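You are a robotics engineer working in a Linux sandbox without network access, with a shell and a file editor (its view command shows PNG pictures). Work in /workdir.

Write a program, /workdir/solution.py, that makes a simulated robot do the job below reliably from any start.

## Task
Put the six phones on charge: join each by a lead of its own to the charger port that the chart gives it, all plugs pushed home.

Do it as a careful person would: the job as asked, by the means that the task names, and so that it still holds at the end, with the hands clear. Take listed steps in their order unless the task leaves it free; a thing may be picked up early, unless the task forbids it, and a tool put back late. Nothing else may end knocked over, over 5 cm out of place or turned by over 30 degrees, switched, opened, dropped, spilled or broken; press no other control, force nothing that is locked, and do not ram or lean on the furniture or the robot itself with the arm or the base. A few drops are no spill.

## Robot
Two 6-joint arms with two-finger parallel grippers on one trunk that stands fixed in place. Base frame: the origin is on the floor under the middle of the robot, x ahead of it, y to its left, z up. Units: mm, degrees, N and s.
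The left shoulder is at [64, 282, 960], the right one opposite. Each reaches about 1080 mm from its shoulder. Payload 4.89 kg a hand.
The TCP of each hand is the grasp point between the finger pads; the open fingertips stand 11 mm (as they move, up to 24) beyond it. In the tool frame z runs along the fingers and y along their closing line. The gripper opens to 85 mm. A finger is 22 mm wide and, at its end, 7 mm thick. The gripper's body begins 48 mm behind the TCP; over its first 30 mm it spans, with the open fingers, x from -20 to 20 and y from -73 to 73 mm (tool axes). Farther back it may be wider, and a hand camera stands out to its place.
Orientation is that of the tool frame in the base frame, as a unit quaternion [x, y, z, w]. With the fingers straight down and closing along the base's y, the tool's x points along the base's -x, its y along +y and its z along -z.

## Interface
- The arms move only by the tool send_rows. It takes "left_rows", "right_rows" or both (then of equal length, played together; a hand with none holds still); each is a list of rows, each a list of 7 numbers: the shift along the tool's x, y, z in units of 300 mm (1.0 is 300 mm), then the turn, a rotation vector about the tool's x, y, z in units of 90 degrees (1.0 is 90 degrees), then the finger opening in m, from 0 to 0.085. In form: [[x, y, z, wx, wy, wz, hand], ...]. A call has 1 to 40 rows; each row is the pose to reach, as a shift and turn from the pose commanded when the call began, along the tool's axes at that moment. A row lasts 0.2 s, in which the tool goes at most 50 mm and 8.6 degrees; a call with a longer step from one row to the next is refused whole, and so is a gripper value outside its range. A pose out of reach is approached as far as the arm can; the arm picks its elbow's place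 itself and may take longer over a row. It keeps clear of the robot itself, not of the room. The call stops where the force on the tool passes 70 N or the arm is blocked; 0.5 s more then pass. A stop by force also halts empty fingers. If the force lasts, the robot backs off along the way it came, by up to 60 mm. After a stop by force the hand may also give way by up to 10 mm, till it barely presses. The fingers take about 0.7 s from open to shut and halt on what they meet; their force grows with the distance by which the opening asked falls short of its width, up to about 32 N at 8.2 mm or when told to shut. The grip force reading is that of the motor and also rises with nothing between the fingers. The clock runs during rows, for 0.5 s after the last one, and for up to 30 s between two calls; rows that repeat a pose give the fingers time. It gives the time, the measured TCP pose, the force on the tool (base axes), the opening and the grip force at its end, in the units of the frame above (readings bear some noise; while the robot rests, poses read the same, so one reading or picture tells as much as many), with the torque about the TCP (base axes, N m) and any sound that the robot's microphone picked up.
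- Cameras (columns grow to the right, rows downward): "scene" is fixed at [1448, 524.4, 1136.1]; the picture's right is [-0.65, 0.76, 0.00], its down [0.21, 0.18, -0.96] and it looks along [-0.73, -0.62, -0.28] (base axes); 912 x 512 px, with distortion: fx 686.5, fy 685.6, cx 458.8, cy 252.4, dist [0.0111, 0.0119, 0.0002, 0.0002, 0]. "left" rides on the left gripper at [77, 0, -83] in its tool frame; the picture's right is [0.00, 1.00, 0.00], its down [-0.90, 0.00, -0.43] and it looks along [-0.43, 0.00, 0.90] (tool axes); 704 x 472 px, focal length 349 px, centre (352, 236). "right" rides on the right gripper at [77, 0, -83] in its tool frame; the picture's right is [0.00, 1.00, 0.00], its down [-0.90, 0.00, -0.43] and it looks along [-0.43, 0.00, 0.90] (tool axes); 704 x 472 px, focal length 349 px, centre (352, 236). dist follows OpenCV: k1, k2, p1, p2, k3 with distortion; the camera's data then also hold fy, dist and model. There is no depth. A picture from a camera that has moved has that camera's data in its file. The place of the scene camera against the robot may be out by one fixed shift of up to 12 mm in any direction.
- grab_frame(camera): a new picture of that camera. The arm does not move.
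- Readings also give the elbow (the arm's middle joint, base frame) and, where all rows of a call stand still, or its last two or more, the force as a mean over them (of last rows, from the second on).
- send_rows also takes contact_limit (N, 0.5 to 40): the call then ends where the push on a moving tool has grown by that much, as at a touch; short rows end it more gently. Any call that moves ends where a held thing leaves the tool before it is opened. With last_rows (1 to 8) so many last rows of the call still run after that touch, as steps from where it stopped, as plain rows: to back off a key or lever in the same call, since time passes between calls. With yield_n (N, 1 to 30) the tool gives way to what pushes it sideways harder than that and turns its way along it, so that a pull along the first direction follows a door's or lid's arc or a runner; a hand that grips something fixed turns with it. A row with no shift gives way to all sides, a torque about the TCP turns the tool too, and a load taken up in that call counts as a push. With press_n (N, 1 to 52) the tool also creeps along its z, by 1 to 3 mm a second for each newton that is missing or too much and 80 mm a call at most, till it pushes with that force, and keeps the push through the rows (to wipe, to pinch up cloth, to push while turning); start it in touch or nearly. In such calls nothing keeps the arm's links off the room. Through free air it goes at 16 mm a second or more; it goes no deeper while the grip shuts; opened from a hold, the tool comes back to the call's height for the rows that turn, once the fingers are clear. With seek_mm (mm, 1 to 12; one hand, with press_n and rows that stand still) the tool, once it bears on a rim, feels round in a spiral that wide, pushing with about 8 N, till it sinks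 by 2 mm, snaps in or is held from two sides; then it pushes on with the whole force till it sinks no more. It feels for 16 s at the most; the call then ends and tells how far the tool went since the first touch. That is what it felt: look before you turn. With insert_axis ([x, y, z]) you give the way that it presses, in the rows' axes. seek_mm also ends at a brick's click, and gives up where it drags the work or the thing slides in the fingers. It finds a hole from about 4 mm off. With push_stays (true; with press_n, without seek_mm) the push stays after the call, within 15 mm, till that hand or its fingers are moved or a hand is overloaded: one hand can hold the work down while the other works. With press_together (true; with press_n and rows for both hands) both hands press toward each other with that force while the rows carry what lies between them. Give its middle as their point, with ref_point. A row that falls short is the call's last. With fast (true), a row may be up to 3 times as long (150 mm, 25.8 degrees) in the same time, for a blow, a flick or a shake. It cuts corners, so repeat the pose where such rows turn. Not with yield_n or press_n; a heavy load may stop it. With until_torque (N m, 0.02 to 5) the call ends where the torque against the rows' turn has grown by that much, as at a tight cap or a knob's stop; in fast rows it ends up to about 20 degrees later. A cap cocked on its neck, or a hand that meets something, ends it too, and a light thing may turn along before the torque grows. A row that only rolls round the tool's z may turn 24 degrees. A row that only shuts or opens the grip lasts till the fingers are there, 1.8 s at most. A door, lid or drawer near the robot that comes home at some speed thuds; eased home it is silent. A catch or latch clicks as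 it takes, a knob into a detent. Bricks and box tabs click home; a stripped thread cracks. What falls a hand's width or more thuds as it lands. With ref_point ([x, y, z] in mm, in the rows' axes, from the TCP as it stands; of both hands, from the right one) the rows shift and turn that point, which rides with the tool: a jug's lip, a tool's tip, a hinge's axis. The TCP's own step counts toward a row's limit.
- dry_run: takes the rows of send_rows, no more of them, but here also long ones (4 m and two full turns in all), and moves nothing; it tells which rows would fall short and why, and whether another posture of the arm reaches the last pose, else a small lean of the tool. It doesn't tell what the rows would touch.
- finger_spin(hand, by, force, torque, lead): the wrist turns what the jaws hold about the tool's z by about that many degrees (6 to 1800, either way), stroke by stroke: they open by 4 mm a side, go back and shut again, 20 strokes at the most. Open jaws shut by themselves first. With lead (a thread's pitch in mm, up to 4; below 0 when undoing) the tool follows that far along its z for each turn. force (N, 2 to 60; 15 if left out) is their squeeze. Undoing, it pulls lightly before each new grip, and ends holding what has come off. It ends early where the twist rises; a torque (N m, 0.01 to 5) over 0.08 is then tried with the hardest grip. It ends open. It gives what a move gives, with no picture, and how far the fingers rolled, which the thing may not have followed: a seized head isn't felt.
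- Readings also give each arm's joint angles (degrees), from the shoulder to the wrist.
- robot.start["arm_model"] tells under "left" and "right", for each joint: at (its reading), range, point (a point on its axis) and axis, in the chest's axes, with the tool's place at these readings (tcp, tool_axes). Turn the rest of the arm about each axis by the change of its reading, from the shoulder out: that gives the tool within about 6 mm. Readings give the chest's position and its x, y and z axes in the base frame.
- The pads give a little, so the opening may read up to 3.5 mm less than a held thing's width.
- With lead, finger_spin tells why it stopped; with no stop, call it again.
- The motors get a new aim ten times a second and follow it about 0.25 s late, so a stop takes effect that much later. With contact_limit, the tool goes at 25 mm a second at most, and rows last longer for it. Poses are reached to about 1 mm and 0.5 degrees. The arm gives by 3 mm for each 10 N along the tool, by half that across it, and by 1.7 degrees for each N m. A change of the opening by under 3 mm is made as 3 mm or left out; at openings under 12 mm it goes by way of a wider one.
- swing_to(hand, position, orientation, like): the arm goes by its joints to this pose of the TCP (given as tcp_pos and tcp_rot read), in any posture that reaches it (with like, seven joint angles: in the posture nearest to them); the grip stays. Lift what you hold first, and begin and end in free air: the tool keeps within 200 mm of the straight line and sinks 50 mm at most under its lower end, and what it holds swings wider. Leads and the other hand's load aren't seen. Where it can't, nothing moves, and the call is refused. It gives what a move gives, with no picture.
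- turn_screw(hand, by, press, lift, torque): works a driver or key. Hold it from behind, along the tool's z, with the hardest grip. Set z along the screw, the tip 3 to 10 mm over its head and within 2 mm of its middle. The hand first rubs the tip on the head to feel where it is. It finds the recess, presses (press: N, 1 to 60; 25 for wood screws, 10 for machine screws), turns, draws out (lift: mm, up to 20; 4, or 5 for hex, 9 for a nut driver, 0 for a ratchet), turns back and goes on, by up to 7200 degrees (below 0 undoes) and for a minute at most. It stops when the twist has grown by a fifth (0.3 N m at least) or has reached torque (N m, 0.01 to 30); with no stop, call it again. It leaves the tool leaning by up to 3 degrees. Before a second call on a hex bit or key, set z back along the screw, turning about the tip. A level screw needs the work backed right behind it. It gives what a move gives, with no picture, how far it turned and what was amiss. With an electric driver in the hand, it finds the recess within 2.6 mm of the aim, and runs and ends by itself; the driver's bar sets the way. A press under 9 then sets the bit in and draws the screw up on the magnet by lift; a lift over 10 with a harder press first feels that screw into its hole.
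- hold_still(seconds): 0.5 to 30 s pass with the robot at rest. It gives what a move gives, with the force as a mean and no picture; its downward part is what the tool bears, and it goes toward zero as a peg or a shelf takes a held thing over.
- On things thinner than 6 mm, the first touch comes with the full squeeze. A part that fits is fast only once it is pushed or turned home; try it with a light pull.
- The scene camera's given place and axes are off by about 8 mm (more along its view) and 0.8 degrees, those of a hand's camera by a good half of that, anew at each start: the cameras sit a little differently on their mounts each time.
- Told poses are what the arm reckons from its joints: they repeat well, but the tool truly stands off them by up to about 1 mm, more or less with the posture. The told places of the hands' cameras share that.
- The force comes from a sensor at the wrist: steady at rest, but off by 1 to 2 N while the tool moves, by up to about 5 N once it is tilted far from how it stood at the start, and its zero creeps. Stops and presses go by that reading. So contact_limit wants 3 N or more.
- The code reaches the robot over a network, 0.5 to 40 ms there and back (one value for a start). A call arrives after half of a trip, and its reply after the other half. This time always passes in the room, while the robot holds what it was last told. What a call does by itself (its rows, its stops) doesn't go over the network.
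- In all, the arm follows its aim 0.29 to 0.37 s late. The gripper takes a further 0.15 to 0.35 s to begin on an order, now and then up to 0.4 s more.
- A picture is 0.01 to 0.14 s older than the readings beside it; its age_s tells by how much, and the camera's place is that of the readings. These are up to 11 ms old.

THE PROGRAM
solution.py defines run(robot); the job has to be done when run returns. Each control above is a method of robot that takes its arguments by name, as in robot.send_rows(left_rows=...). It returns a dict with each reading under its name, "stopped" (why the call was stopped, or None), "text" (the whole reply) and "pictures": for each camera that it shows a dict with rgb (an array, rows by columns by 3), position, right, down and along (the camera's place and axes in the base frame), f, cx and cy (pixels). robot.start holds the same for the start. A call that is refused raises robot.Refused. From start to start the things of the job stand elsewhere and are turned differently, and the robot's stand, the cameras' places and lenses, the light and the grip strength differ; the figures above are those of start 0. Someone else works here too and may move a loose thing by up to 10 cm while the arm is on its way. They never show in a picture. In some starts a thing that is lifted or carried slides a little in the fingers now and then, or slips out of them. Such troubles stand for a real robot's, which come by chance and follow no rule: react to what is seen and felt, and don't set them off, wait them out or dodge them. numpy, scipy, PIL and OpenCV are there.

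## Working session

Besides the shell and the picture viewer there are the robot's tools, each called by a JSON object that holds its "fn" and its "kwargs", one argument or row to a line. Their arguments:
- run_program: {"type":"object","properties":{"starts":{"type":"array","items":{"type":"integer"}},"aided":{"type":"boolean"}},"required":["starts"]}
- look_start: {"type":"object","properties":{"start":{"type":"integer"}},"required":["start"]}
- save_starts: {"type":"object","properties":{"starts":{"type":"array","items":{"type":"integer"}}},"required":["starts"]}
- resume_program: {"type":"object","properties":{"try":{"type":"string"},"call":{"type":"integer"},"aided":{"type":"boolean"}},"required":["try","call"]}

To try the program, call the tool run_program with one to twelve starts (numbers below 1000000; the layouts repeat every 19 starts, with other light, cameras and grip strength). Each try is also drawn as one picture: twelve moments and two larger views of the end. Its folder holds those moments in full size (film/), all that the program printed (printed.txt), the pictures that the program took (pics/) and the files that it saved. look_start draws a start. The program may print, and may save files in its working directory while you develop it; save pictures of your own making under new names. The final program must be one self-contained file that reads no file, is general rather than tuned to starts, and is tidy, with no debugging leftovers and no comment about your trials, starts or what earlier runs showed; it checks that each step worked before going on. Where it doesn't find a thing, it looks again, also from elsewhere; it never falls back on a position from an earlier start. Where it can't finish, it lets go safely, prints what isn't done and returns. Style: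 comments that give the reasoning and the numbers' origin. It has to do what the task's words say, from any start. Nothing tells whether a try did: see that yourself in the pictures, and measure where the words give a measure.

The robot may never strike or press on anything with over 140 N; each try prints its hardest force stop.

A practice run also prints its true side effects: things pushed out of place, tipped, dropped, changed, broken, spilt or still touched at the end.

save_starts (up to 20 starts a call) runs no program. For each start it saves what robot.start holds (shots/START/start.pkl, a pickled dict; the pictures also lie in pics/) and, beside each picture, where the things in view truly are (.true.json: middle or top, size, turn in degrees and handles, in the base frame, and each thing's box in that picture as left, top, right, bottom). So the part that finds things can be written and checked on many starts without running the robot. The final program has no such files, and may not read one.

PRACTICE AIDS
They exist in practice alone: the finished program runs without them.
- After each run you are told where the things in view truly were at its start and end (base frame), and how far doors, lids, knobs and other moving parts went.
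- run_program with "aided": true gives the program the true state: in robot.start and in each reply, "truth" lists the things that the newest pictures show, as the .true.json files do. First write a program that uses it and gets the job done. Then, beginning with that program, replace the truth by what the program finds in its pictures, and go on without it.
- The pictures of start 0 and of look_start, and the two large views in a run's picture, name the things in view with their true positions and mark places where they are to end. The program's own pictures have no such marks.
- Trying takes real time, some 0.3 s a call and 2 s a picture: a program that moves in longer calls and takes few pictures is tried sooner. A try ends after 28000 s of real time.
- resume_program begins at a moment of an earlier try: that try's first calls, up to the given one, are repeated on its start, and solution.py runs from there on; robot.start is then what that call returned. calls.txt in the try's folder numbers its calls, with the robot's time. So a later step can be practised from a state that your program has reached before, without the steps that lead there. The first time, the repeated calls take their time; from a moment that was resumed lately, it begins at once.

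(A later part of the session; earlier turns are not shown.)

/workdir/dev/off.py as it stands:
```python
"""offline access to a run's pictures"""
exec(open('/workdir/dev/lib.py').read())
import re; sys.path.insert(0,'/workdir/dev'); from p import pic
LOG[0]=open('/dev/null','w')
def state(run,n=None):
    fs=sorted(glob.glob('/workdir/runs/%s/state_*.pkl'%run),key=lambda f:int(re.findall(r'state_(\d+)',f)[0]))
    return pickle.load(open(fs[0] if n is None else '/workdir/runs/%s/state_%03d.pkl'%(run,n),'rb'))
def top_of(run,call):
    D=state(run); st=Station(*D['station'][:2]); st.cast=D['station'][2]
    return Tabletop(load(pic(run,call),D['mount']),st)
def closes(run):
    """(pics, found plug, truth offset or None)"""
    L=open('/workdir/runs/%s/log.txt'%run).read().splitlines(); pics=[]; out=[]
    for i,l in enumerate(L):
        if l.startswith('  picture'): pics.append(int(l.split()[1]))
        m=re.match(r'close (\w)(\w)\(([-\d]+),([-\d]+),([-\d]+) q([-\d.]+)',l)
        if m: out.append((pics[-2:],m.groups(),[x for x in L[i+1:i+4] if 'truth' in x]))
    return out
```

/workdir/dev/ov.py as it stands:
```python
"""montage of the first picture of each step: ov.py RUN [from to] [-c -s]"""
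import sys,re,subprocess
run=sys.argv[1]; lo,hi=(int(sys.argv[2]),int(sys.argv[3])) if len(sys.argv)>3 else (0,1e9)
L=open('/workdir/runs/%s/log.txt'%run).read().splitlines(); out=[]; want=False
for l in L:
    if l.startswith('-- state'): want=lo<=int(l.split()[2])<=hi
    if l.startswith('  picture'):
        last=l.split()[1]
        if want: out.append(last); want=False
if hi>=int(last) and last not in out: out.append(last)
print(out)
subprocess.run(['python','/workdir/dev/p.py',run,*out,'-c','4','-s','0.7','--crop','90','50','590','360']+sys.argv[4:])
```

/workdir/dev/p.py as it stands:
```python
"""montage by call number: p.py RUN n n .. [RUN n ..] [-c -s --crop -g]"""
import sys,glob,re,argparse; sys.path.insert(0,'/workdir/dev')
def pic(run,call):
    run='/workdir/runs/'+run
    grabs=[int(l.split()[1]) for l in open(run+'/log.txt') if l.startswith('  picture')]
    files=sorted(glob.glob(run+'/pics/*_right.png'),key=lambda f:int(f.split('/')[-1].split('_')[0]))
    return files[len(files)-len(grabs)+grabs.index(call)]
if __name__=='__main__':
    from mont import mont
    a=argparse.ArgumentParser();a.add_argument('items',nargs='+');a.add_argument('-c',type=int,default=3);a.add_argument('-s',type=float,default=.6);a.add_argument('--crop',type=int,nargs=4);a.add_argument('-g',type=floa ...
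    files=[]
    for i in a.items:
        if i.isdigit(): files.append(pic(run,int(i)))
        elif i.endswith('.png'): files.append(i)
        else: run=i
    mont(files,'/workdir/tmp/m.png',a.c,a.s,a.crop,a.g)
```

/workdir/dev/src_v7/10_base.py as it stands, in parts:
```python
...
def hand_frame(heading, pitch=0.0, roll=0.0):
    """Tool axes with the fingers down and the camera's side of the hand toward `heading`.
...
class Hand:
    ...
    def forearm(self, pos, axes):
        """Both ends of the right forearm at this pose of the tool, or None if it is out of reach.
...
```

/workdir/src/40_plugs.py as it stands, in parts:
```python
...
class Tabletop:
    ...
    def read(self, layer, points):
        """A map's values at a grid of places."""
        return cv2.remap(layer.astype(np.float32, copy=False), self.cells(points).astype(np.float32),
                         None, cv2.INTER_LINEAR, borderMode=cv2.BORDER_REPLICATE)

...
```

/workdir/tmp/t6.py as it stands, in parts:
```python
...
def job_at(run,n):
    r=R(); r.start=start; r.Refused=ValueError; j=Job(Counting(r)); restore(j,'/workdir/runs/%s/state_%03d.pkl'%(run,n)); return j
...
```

```bash
cd /workdir; sed -i 's/ z741.8 t0.0//' /dev/null; cat >> dev/s.py <<'E'
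E
sed -i "s/^print(out)/print(re.sub(r' z74[1-4]\\\\.\\\\d t0\\\\.0','',out))/" dev/s.py; python dev/s.py 035_start91 | cut -c1-420; python dev/ov.py 035_start91
```

```text
S21[23] sw(835,-33,88 q0.76)>phone3[25][27] q0.77 other 0.69 take0,0,0 e6/0 ins[36] [0.6 0.6 1.5] 90.0 91 t8.2 OK [ 0. -1.5 -0.3]
S40[42] ww(874,-35,87 q0.77)>port2[44][46] q0.78 take0,0,0 e0/-4 ins[56] [0.4 0.9 0.6] 90.0 94 t10.4 OK [ 0.6 -1.5 0.2]
S60[62] sb(869,24,104 q0.72)>phone6[64][66] q0.75 take0,5,0 e-6/0 ins[75] [0.4 1.1 2. ] 90.0 92 t7.7 OK [ 0.3 -1.4 -0.5]
S79[81] wb(905,31,128 q0.74)>port3[83][85] q0.75 shift wb(905,32,127>(913,19,105 sl0,0,12
S90[92] wb(934,10,98 q0.67)>port3[94][96] q0.66 take-10,25,4 e0/-12[105] before level [ 0.4 -0.9 -0.3] 90.0 105 level 10 25 10 2.3 ins side-13[110] [ 0.4 -0.1 1.4] 90.0 90 t9.4 OK [ 0.3 -0.6 0.3]
S114[116] shift ww(1010,53,106>(933,19,105 shift sw(972,42,106>(908,-1,105[118][120] q0.76 sl0,0,30
S126[128] shift ww(1009,53,106>(933,19,105[130][132] q0.72 sl0,0,41
S137[139] shift ww(988,42,106>(933,9,105[141][143] q0.76 sl0,0,33
S149[151] sw(906,-5,97 q0.78)>phone5[153][155] q0.78 take0,5,4 e0/-20[164] before level [0.6 0.7 0.7] 90.0 95 level 115 5 0 1.2 ins[169] [0. 0.6 1.7] 90.0 90 t7.8 OK [ 0. -1.2 -0.3]
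S173[175][177][179] ww(957,-62,66 q0.64)>port1[181][183] q0.70 take0,15,0 TROUBLE the wide plug is caught under something, or has slipped put down ww(913,-41,63 q0.70)
S194[196] ww(916,-36,50 q0.63)>port1[198][200] q0.74 z751.5 t-9.5 take0,15,2 e-18/0[208] before level [ 0.6 1.2 -1.9] 91.0 93 level 85 15 10 -0.2 ins[213] [0.2 0.7 1.9] 90.0 90 t10.9 OK [ 0.7 -2. 0.2]
S217[219] HEARD: pop'] ins[227] [0.4 1.6 1.4] 90.0 91 t8.6 OK [ 0.2 -2. 0.1]
S231[233] sb(751,1,30 q0.69)>phone4[235][237] q0.73 take5,0,0 e-6/-36 ins[247] [0.7 3. 1.9] 90.0 90 t9.9 OK [ 0.2 -3.2 -0.6]
S251[253] wb(779,-5,46 q0.74)>port4[255][257] q0.72 take0,0,0 TROUBLE the fingers closed to 7.9 mm on the wide plug
S264[266] ?wb(780,-4,47 q0.72)>port4[268][270] q0.55 z748.4 t0.0 lying wb(770,-9,33 q0.40) other 0.66 TROUBLE the wide plug is not where it was seen
S271[273][275][277] ?wb(780,-4,47 q0.72)>port4[279][281] q0.53 z748.7 t0.0 lying wb(770,-9,34 q0.38) other 0.61 TROUBLE the wide plug is not where it was seen
S282[284][286][288] ?wb(780,-4,47 q0.72)>port4[290][292] q0.52 z748.8 t0.0 lying wb(771,-9,34 q0.38) other 0.59 take0,0,0 TROUBLE the fingers closed to 8.4 mm on the wide plug
S299[301][303][305] ?wb(770,-6,34 q0.52 z748.8 t0.0)>port4 HEARD: pop'] tug [ 752.7 182.6 1008.7] [ 752.6 181.9 1008.7] ins[317] [-0. 3.2 1. ] 90.0 90 t10.7 OK [ 0.3 -4.2 0.1]
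S321[323][325][327] ?wb(770,54,34 q0.52 z748.8 t0.0)>port4[329][331] q-0.12 z753.6 t0.0 lying wb(781,63,24 q-0.23) other -0.07 TROUBLE the wide plug is not where it was seen
S331[333][335][337] ?wb(770,54,34 q0.52 z748.8 t0.0)>port4[339][341] q-0.12 z751.9 t-13.7 lying wb(781,64,24 q-0.22) other -0.07 TROUBLE the wide plug is not where it was seen
S341[343][345][347] ?wb(770,54,34 q0.52 z748.8 t0.0)>port4[349][351] q0.46 z745.0 t13.0 lying wb(849,-5,63 q0.26) other 0.51 TROUBLE the wide plug is not where it was seen
S352[354][356][358] ?wb(770,54,34 q0.52 z748.8 t0.0)>port4 TROUBLE the way to the plug in phone 4 in the rack is barred[363]
['23', '42', '62', '81', '92', '116', '128', '139', '151', '175', '196', '219', '233', '253', '266', '273', '284', '301', '323', '333', '343', '354', '363']sed: couldn't edit /dev/null: not a regular file
```

View /workdir/tmp/m.png

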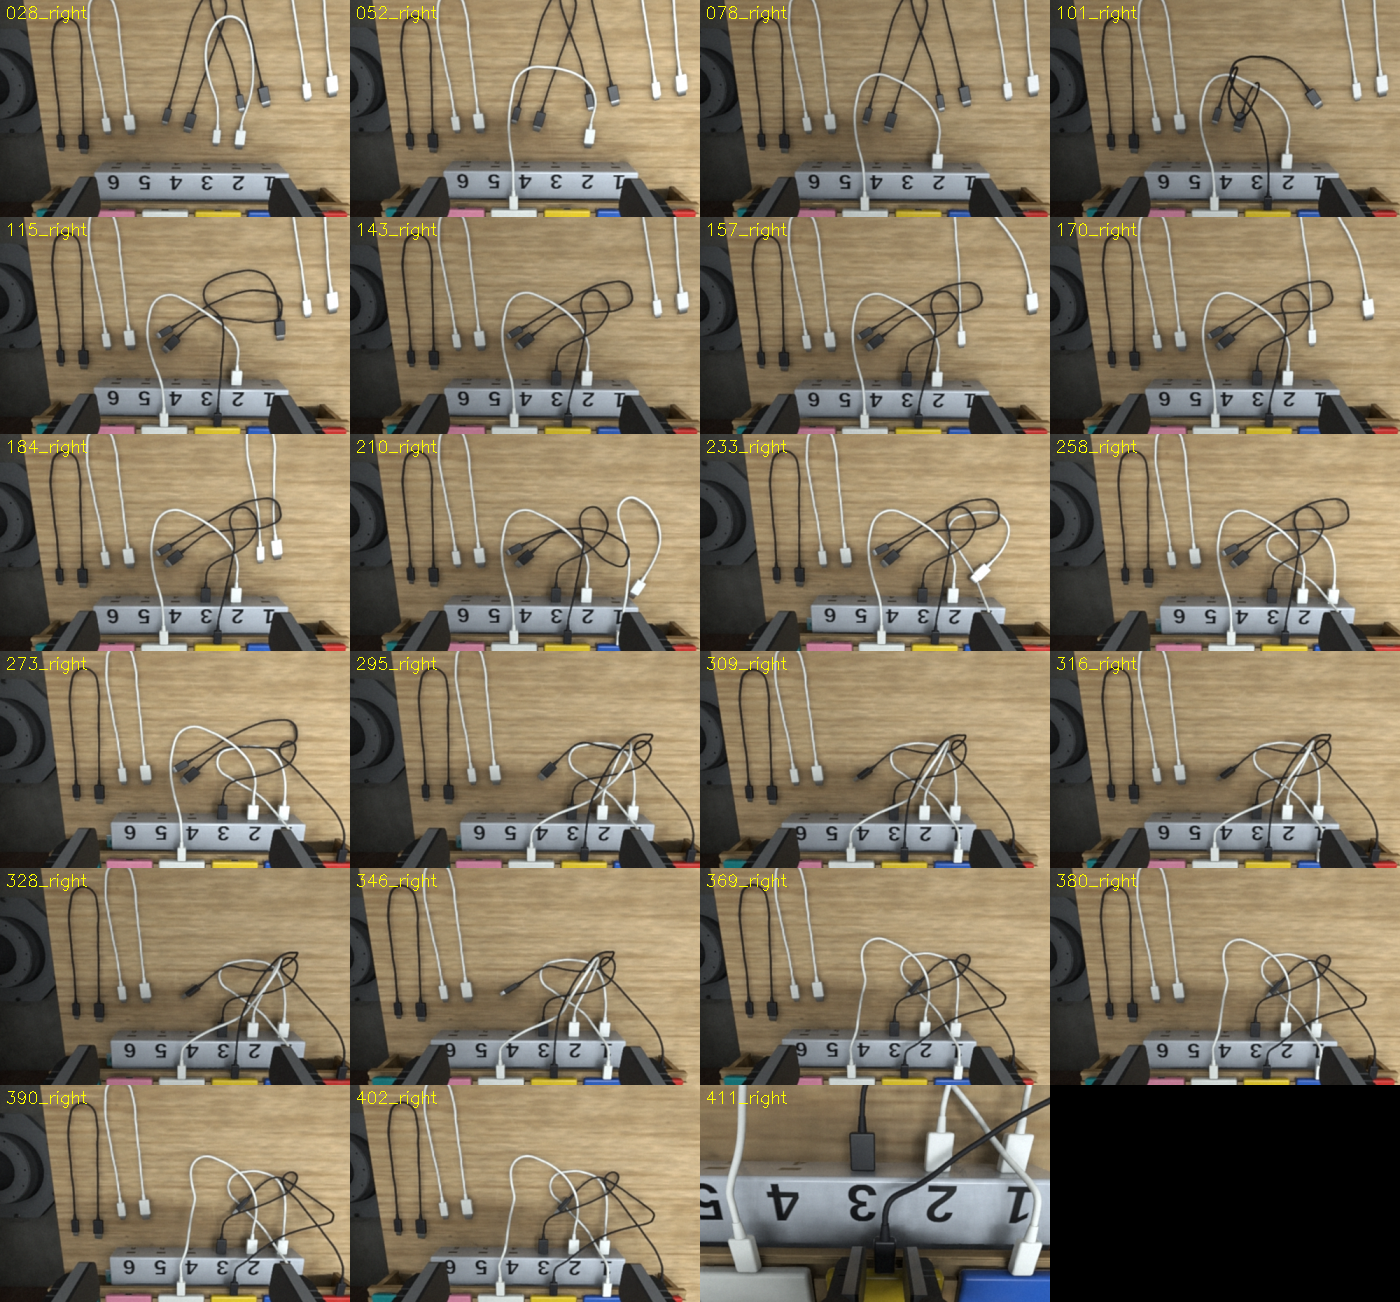

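```bash
cd /workdir; python dev/s.py 035_start131 | cut -c1-330; python dev/ov.py 035_start131 0 560
```

```text
S21[23][25][27] wb(874,22,90 q0.71)>port2[29][31] q0.75 take0,5,0 ins[40] [0.3 0.3 0.7] 90.0 92 t9.4 OK [-0.2 -0.5 -0.1]
S44[46][48][50] sb(836,21,88 q0.72)>phone3[52][54] q0.73 take0,0,0 ins[63] [0.1 0. 1.3] 90.0 90 t7.3 OK [ 0.1 0.1 -0.4]
S67[69][71][73] sw(890,-32,82 q0.72)>phone6[75][77] q0.78 take0,0,0 ins[86] [-0.2 -0.1 0.6] 90.0 90 t6.6 OK [ 0.7 0.3 -0.3]
S90[92][94][96] ww(928,-45,130 q0.72)>port3[98][100] q0.75 shift ww(927,-45,129>(920,-27,105 sl0,0,9
S105[107][109][111] ww(926,-35,133 q0.73)>port3[113][115] q0.77 take0,-5,6[123] before level [-0.6 -1.9 1.1] 91.0 85 level 10 -5 0 1.1 ins side-13[128] [-0.2 -1.6 0.9] 90.0 90 t8.0 OK [-0.1 1. -0. ]
S132[134][136][138] shift ww(1001,17,64>(970,-12,64[140][142] q0.77 sl0,30,36
S147[149][151][153] shift ww(973,-8,58>(965,-22,60[155][157] q0.77 sl0,30,24
S162[164][166][168] ww(967,-18,56 q0.69)>port1[170][172] q0.77 take-10,20,4[180] before level [-0.5 0.6 -1.3] 90.0 105 level -10 20 5 2.5 ins side-43[185] [-0.4 0.6 0.2] 90.0 90 t9.6 OK [-0.2 -0.6 -0.2]
S189[191][193][195] sw(946,42,177 q0.74)>phone5 evict phone 4 in the rack HEARD: pop'] put down sw(850,-17,90 q1.00)
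S204[206][208][210] sw(871,-40,114 q0.67)>phone6[212][214] q0.73 z743.6 t4.8 shift sw(871,-40,114>(900,-27,105 sl8,45,6 e18/0
S219[221][223][225] sw(899,-34,127 q0.71)>phone6[227][229] q0.79 take-10,0,2 ins[238] [-0.1 0.8 0.7] 90.0 87 t7.1 OK [ 0.4 -0.1 0.2]
S242[244][246][248] sw(944,42,176 q0.75)>phone5 evict phone 4 in the rack HEARD: pop'] put down sw(850,-12,90 q1.00)
S257[259][261][263] sw(873,-25,106 q0.74)>phone6[265][267] q0.79 z744.5 t9.3 take0,0,0 e6/4[277] before level [-0. -1.1 1.1] 90.0 93 level 40 0 0 1.0 ins[282] [ 0. -1.1 0.6] 90.0 90 t6.3 OK [-0.4 0.4 -0.2]
S286[288][290][292] sw(940,42,175 q0.75)>phone5 evict phone 4 in the rack HEARD: pop'] put down sw(850,-12,90 q1.00)
S302[304][306][308] sw(865,-17,93 q0.72)>phone6[310][312] q0.75 z745.6 t15.5 other 0.69 take0,0,0 e6/8[322] before level [ 0.3 -2.9 1.8] 90.0 90 level 40 0 0 1.1 ins[327] [-0.5 -2.8 0.9] 90.0 90 t4.3 OK [-0.6 2.5 -0.1]
S331[333][335][337] sw(939,42,175 q0.74)>phone5 evict phone 4 in the rack HEARD: pop'] put down sw(850,-12,90 q1.00)
S346[348][350][352] sw(855,-16,80 q0.70)>phone6[354][356] q0.76 z758.4 t7.9 other 0.71 take0,0,0[364] before level [-0.6 -0.6 0.8] 90.0 92 level 40 0 0 1.0 ins[369] [ 0.3 -0. 0.6] 90.0 90 t6.4 OK [-0.6 0.1 -0.3]
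S373[375][377][379] sw(935,43,173 q0.75)>phone5 evict phone 4 in the rack HEARD: pop'] put down sw(850,-12,90 q1.00)
S389[391][393][395] sw(861,-12,87 q0.73)>phone6[397][399] q0.75 z746.4 t19.5 other 0.70 take-5,0,4 e6/4[409] before level [ 0.3 -0.2 0.7] 90.0 91 level 40 0 0 1.2 ins[414] [ 0. -0.5 0.4] 90.0 90 t6.3 OK [-0.3 0.6 -0.3]
S418[420][422][424] sw(932,43,173 q0.74)>phone5 evict phone 4 in the rack HEARD: pop'] put down sw(850,-12,90 q1.00)
S434[436][438][440] sw(865,-17,91 q0.72)>phone6[442][444] q0.75 z745.9 t16.8 other 0.69 take0,0,0 e6/4[454] before level [ 0.2 -1.1 1.2] 90.0 90 level 40 0 0 1.1 ins[459] [-0.1 -0.3 0.2] 90.0 91 t6.1 OK [-0.7 0.4 -0.2]
S463[465][467][469] sw(927,44,172 q0.74)>phone5 evict phone 4 in the rack HEARD: pop'] put down sw(850,-12,90 q1.00)
S479[481][483][485] sw(858,-11,81 q0.71)>phone6[487][489] q0.75 z746.5 t20.3 other 0.69 take-5,0,2 e6/4[499] before level [ 0.3 -1.3 0.5] 90.0 91 level 40 0 0 1.1 ins[504] [-0.2 -0.9 0. ] 90.0 90 t5.7 OK [-0.7 1.1 -0. ]
S508[510][512][514] sw(925,44,173 q0.74)>phone5 evict phone 4 in the rack HEARD: pop'] put down sw(850,-12,90 q1.00)
S523[525][527][529] sw(857,-8,86 q0.71)>phone6[531][533] q0.74 z746.8 t21.7 other 0.69 take-10,0,4 e6/4[543] before level [ 0.3 -1.9 1.9] 90.0 88 level 40 0 0 1.3 ins[548] [-0.3 -2.4 0.5] 90.0 90 t4.6 OK [-0.8 2.5 -0.3]
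S552[554][556][558] sw(923,44,173 q0.75)>phone5 evict phone 4 in the rack HEARD: pop'] put down sw(850,-12,90 q1.00)
S568[570][572][574] sw(857,-10,86 q0.71)>phone6[576][578] q0.74 z746.2 t18.8 other 0.70 take0,0,0 e6/4 STOP:and): the held thing left the tool; the comma TROUBLE the right hand was held up at [835. -93. 825.]
S589[591][593][595] sw(851,-54,67 q0.67)>phone6[597][599] q0.69 z747.3 t24.7 other 0.66 shift sw(848,-52,75>(855,-17,75 sl0,0,-3 STOP:hand): the force on the tool passed its limit
S604[606][608][610] sw(848,-52,80 q0.72)>phone6[612][614] q0.69 z745.4 t14.3 other 0.70 shift sw(847,-51,84>(860,-17,84 sl0,0,-6
S619[621][623][625] sw(851,-48,90 q0.69)>phone6[627][629] q0.73 z744.5 t9.5 other 0.70 shift sw(850,-48,92>(860,-17,92 sl0,-15,-3 STOP:hand): the force on the tool passed its limit
S634[636][638][640] sw(860,-52,107 q0.62)>phone6[642][644] q0.75 z744.4 t8.9 other 0.65 shift sw(859,-52,111>(865,-17,105 sl16,-30,-3 e-6/0
S649[651][653][655] sw(848,-24,86 q0.73)>phone6[657][659] q0.74 z744.1 t7.2 other 0.69 take0,0,0 e-18/16 TROUBLE the fingers closed to 2.4 mm on the small plug
S667[669][671][673] ?sw(846,-26,86 q0.74 z744.1 t7.2)>phone6[675][677] q0.16 z743.6 t-4.5 lying sw(835,5,131 q0.21) TROUBLE the small plug is not where it was seen
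S678[680][682][684] ?sw(846,-26,86 q0.74 z744.1 t7.2)>phone6[686][688] q0.65 z747.8 t5.9 other 0.60 shift sw(842,-58,78>(865,-17,78 sl8,15,0
S693[695][697][699] sw(863,-33,77 q0.67)>phone6 evict port 2 HEARD: pop'] put down wb(895,-12,90 q1.00)
S711[713][715][717] wb(900,-11,90 q0.66)>port2[719][721] q0.71 z746.4 t15.3 take0,0,2[729] before level [-0.4 -0.7 0.7] 90.0 92 level 70 0 0 0.4 ins[734] [-0.2 -0.4 0.5] 90.0 90 t8.9 OK [-0.3 0.1 0. ]
S738[739]
['23', '46', '69', '92', '107', '134', '149', '164', '191', '206', '221', '244', '259', '288', '304', '333', '348', '375', '391', '420', '436', '465', '481', '510', '525', '554']
```

View /workdir/tmp/m.png

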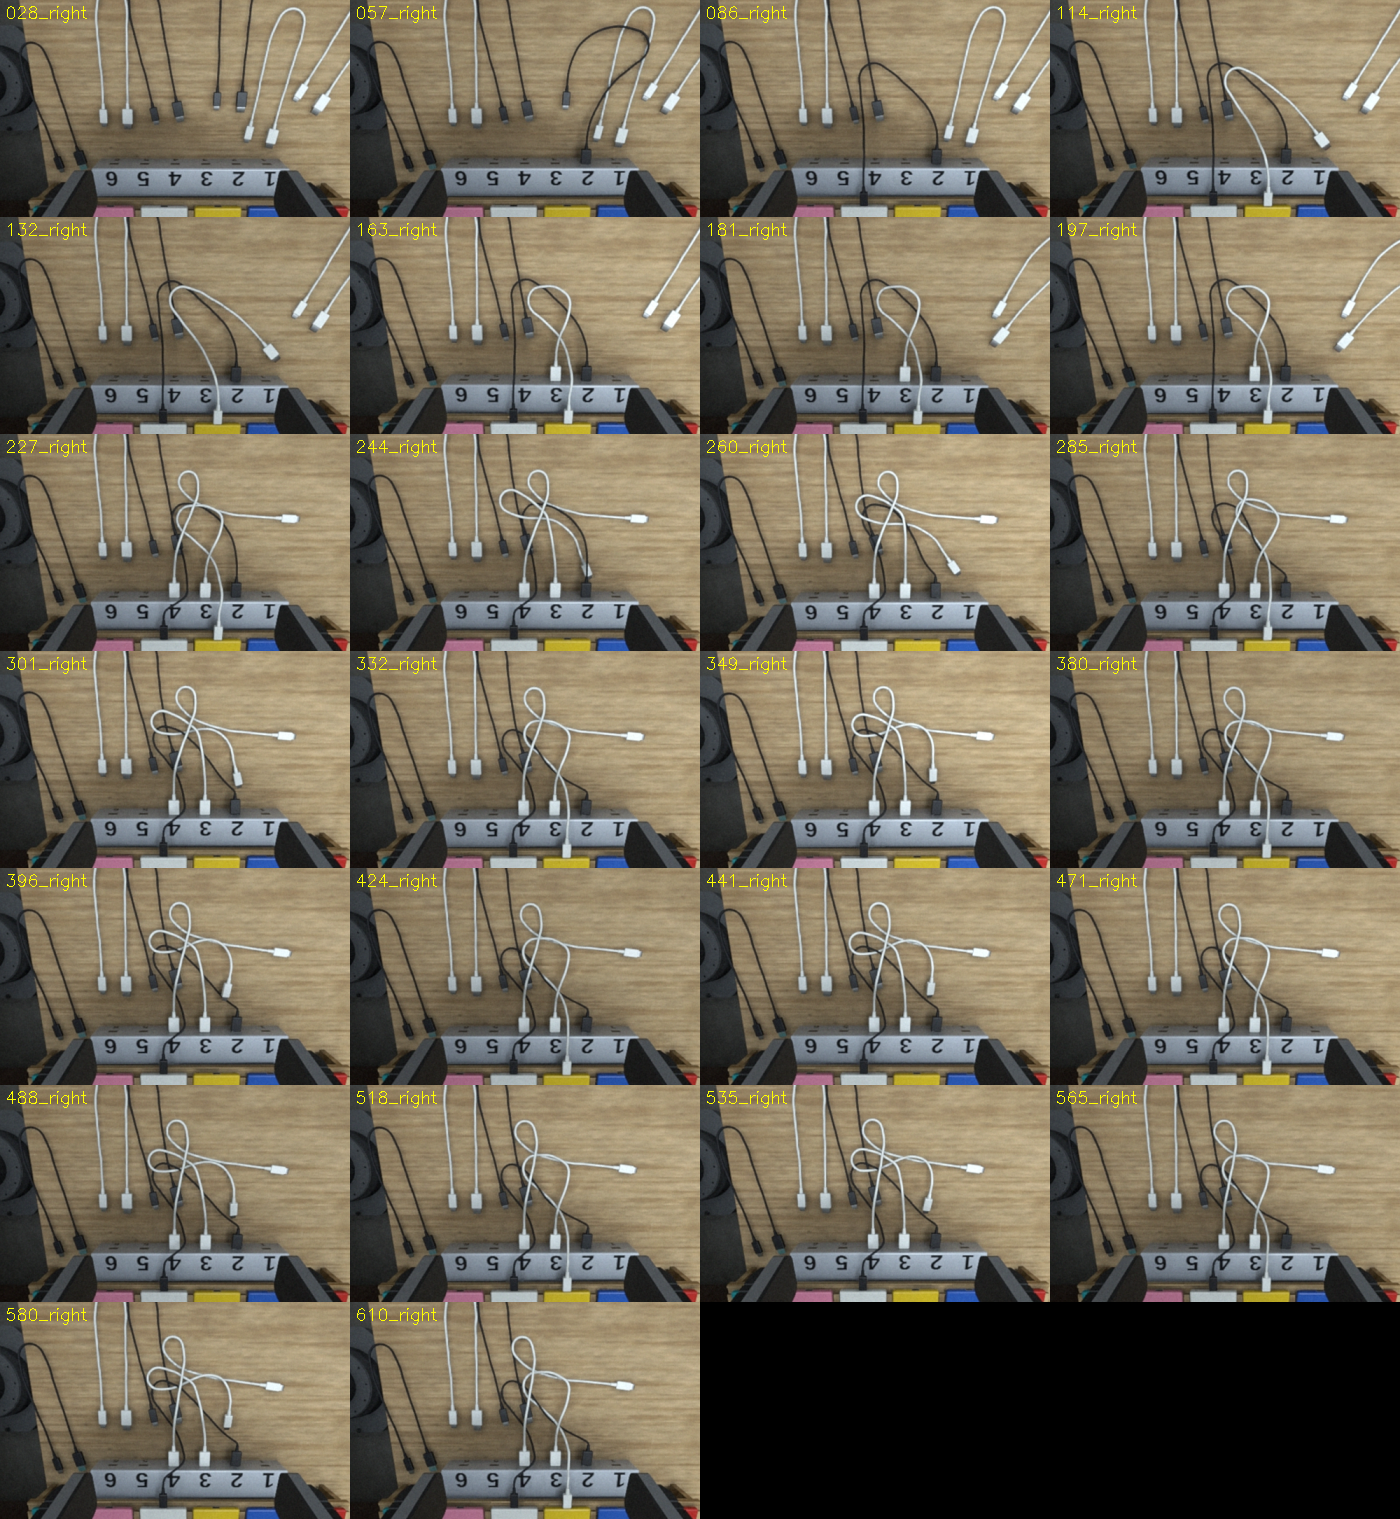

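```bash
cd /workdir; for s in 131 31 111 151; do grep -E '^(chart |pitches|station)' runs/035_start$s/log.txt | cut -c1-420 | sed 's/ in the rack//g'; done; grep -h '^chart [0-9]' runs/03[45]_start*/log.txt | cut -c1-200; python dev/p.py 035_start131 3 7 9 -c 3 -s 0.66; ls runs/035_start131/pics | head -12
```

```text
station [794.8 -77.7 739.6] 90.00852108552806
chart 489 [ 811.9 -340.8  908.9] [16.  95.3 25.6] [ 663.8 -413.3  822.2] [1028.4 -295.2 1095.5]
chart rows 0.74276596 40.0 [4 2 5 3 0 1] [1.8 0.1 0.8 0.4 0.2 0.1] [ 7.1  4.1  8.8 10.9  6.2  4.4] [177.6 182.5 180.4]
pitches [('port 1', []), ('port 2', [0, 5]), ('port 3', [0, 5, 10]), ('port 4', [0, 5, 10]), ('port 5', [0, 5]), ('port 6', [0, 5]), ('phone 1', []), ('phone 2', []), ('phone 3', [0]), ('phone 4', [0]), ('phone 5', []), ('phone 6', [])]
station [794.4 -77.8 738. ] 89.96596627693829
chart 534 [ 766.8 -391.2  896.6] [15.7 95.3 25.9] [ 605.  -464.3  829.7] [ 979.6 -352.1 1095.6]
chart rows 0.742239 40.0 [4 2 5 3 0 1] [2.  0.1 1.4 0.7 1.  0.2] [ 7.4  4.2  8.3 10.6  5.9  4.2] [198.7 192.4 176.6]
pitches [('port 1', [10, 15]), ('port 2', [0, 5, 10, 15]), ('port 3', [0, 5, 10, 15]), ('port 4', [0, 5, 10, 15]), ('port 5', [0, 5, 10, 15]), ('port 6', [0, 5, 10, 15]), ('phone 1', [0, 5, 10]), ('phone 2', [0, 5, 10]), ('phone 3', [0, 5, 10, 15]), ('phone 4', [0, 5, 10, 15]), ('phone 5', [0, 5, 10]), ('phone 6', [])]
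station [794.3 -78.  739.1] 90.00851981845216
chart 507 [ 795.6 -330.7  906. ] [-3.6 96.6 25.8] [ 654.3 -369.2  829.6] [1038.  -301.6 1047. ]
chart rows 0.75198627 40.0 [4 2 5 3 0 1] [2.2 0.1 1.1 0.5 0.4 0.3] [ 7.1  4.1  8.6 10.9  5.9  4.3] [206.7 202.9 192.6]
pitches [('port 1', [10]), ('port 2', [0, 5, 10]), ('port 3', [0, 5, 10]), ('port 4', [0, 5, 10]), ('port 5', [0, 5, 10]), ('port 6', [0, 5, 10]), ('phone 1', [0, 5]), ('phone 2', [0, 5]), ('phone 3', [0, 5]), ('phone 4', [0, 5]), ('phone 5', [0, 5]), ('phone 6', [])]
station [795.4 -77.7 739.7] 89.76982923300281
chart 697 [ 793.1 -401.3  912.8] [ 3.1 96.6 25.8] [ 655.9 -456.4  833.1] [1015.8 -377.2 1103.7]
chart rows 0.74824226 40.0 [4 2 5 3 0 1] [2.4 0.1 1.8 0.7 1.2 0.1] [ 7.4  4.2  7.9 10.5  5.6  4.2] [225.2 212.1 195.6]
pitches [('port 1', [10, 15]), ('port 2', [0, 5, 10, 15]), ('port 3', [0, 5, 10, 15]), ('port 4', [0, 5, 10, 15]), ('port 5', [0, 5, 10, 15]), ('port 6', [0, 5, 10, 15]), ('phone 1', [0, 5, 10, 15]), ('phone 2', [0, 5, 10, 15]), ('phone 3', [0, 5, 10, 15]), ('phone 4', [0, 5, 10, 15]), ('phone 5', [0, 5, 10, 15]), ('phone 6', [])]
chart 581 [ 787.1 -369.2  907.1] [-8.2 96.2 26.1] [ 621.3 -413.   821.7] [ 989.  -332.5 1097.5]
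chart 469 [ 790.9 -379.7  912. ] [19.9 94.6 25.8] [ 649.6 -457.9  826.3] [ 992.7 -327.6 1097.3]
chart 511 [ 784.1 -356.1  913.9] [ 8.4 96.2 26. ] [ 628.8 -418.9  829.6] [ 998.5 -323.7 1097. ]
chart 583 [ 836.7 -326.8  903.9] [-1.  96.6 25.7] [ 702.4 -374.7  833.9] [1076.  -305.6 1087.7]
chart 507 [ 795.6 -330.7  906. ] [-3.6 96.6 25.8] [ 654.3 -369.2  829.6] [1038.  -301.6 1047. ]
chart 489 [ 811.9 -340.8  908.9] [16.  95.3 25.6] [ 663.8 -413.3  822.2] [1028.4 -295.2 1095.5]
chart 697 [ 793.1 -401.3  912.8] [ 3.1 96.6 25.8] [ 655.9 -456.4  833.1] [1015.8 -377.2 1103.7]
chart 534 [ 766.8 -391.2  896.6] [15.7 95.3 25.9] [ 605.  -464.3  829.7] [ 979.6 -352.1 1095.6]
chart 454 [ 790.4 -379.1  910.8] [20.1 94.6 25.6] [ 670.  -459.1  817.5] [1036.7 -332.8 1097.4]
chart 340 [ 761.1 -386.7  897.2] [23.4 93.7 25.7] [ 626.6 -470.2  833.1] [ 998.3 -336.2 1088.5]
chart 599 [ 793.9 -346.   916.6] [ 1.7 96.6 26. ] [ 625.  -399.9  824.1] [1032.6 -317.2 1095.3]
chart 610 [ 804.8 -404.7  924.8] [-21.8  94.2  25.4] [ 626.2 -447.6  825.1] [1020.2 -328.7 1098.9]
000_left.json
000_left.png
000_right.json
000_right.png
000_scene.json
000_scene.png
005_right.json
005_right.png
007_right.json
007_right.png
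010_right.json
010_right.pngTraceback (most recent call last):
  File "/workdir/dev/p.py", line 13, in <module>
    if i.isdigit(): files.append(pic(run,int(i)))
                                 ~~~^^^^^^^^^^^^
  File "/workdir/dev/p.py", line 7, in pic
    return files[len(files)-len(grabs)+grabs.index(call)]
                                       ~~~~~~~~~~~^^^^^^
ValueError: 3 is not in list
```

View /workdir/runs/035_start131/film/03_154s.png

```text
The path /workdir/runs/035_start131/film/03_154s.png does not exist. Please provide a valid path.
```

```bash
cd /workdir; cat > tmp/t7.py <<'E'
exec(open('/workdir/tmp/t6.py').read().split("if __name__")[0])
def cl(j,pos,axes):
    f=j.hand.forearm(pos,axes)
    if f is None: return '  -  '
    e,w=f; c=j.chart; share=np.clip((c.near_edge-e[0])/(w[0]-e[0]),0,1); p=e+share*(w-e)
    return '%.0f/%.0f(%.0f,z%.0f)'%((w-c.middle)@c.normal,(p-c.middle)@c.normal,w[0]-c.near_edge,p[2])
for run in ('035_start131','035_start111','027_start5'):
    D=state(run); j=job_at(run,D['n']); st=j.station; print(run,j.chart.near_edge)
    for h in j.holes:
        if h.name[:7] in('port 1','port 2','phone 1','phone 2','phone 3','phone 4','phone 5','phone 6'):
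            print(h.name[:7],*[ '%d:'%p+cl(j,h.place-hand_frame(90,p)@[-14-.3*p,0,21],hand_frame(90,p,1)) for p in (-5,0,5,10)],'lean',cl(j,h.place-hand_frame(90,0,28)@[-19.5,0,14],hand_frame(90,0,28)))
E
python tmp/t7.py; ls runs/035_start131/film
```

```text
035_start131 633.82173073042
port 1 -5:  -   0:  -   5:133/57(210,z1043) 10:112/46(206,z1052) lean 122/89(114,z1017)
port 2 -5:164/99(171,z1069) 0:145/87(167,z1074) 5:124/73(164,z1077) 10:104/60(160,z1078) lean 114/96(69,z1001)
phone 1 -5:86/86(-88,z1070) 0:67/67(-93,z1070) 5:47/47(-98,z1068) 10:27/27(-104,z1064) lean 37/37(-187,z990)
phone 2 -5:99/99(-16,z1070) 0:80/80(-21,z1070) 5:60/60(-25,z1068) 10:40/40(-30,z1065) lean 49/49(-117,z989)
phone 3 -5:113/96(57,z1101) 0:93/80(53,z1100) 5:73/63(49,z1097) 10:53/45(44,z1092) lean 62/62(-45,z989)
phone 4 -5:125/85(131,z1115) 0:106/71(127,z1116) 5:86/56(123,z1116) 10:66/41(120,z1115) lean 75/69(29,z1013)
phone 5 -5:138/62(206,z1075) 0:119/52(203,z1086) 5:99/40(199,z1092) 10:80/28(196,z1097) lean 88/64(103,z1051)
phone 6 -5:  -   0:  -   5:  -   10:  -   lean 101/51(178,z1048)
035_start111 624.2797599597981
port 1 -5:  -   0:  -   5:118/82(219,z1044) 10:98/71(215,z1054) lean 126/115(123,z1023)
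port 2 -5:158/124(180,z1071) 0:138/112(176,z1077) 5:119/98(173,z1080) 10:99/85(169,z1081) lean 127/122(78,z1008)
phone 1 -5:129/129(-80,z1070) 0:110/110(-85,z1069) 5:91/91(-90,z1068) 10:72/72(-96,z1064) lean 98/98(-179,z990)
phone 2 -5:128/128(-7,z1070) 0:110/110(-12,z1069) 5:91/91(-17,z1068) 10:71/71(-21,z1065) lean 98/98(-108,z989)
phone 3 -5:127/121(66,z1106) 0:108/105(62,z1105) 5:89/88(57,z1102) 10:70/71(53,z1098) lean 96/96(-36,z989)
phone 4 -5:126/110(140,z1118) 0:107/96(136,z1120) 5:88/81(132,z1120) 10:69/66(129,z1119) lean 95/95(38,z1021)
phone 5 -5:125/87(215,z1076) 0:106/76(212,z1087) 5:86/65(208,z1094) 10:67/53(205,z1099) lean 94/89(112,z1057)
phone 6 -5:  -   0:  -   5:  -   10:  -   lean 92/76(187,z1052)
027_start5 583.3256953034847
port 1 -5:  -   0:  -   5:121/81(261,z1046) 10:101/72(257,z1058) lean 130/117(165,z1048)
port 2 -5:161/123(222,z1081) 0:142/112(218,z1088) 5:123/100(215,z1092) 10:103/88(211,z1095) lean 132/125(120,z1041)
phone 1 -5:137/137(-38,z1070) 0:118/118(-43,z1069) 5:99/99(-48,z1067) 10:80/80(-54,z1064) lean 107/107(-137,z990)
phone 2 -5:135/133(34,z1095) 0:116/116(30,z1092) 5:97/98(25,z1087) 10:78/79(20,z1081) lean 105/105(-66,z989)
phone 3 -5:133/125(108,z1129) 0:114/110(104,z1128) 5:95/95(99,z1126) 10:76/79(95,z1123) lean 103/103(6,z996)
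phone 4 -5:130/112(182,z1132) 0:112/100(178,z1135) 5:93/86(174,z1136) 10:73/73(171,z1136) lean 101/102(79,z1056)
phone 5 -5:128/86(257,z1075) 0:109/78(254,z1089) 5:90/68(250,z1098) 10:71/57(247,z1104) lean 98/95(154,z1082)
phone 6 -5:  -   0:  -   5:  -   10:  -   lean 96/79(229,z1065)
00_0s.png
01_56s.png
02_98s.png
03_161s.png
04_230s.png
05_361s.png
06_498s.png
07_726s.png
08_850s.png
09_1051s.png
10_1233s.png
11_1464s.png
```

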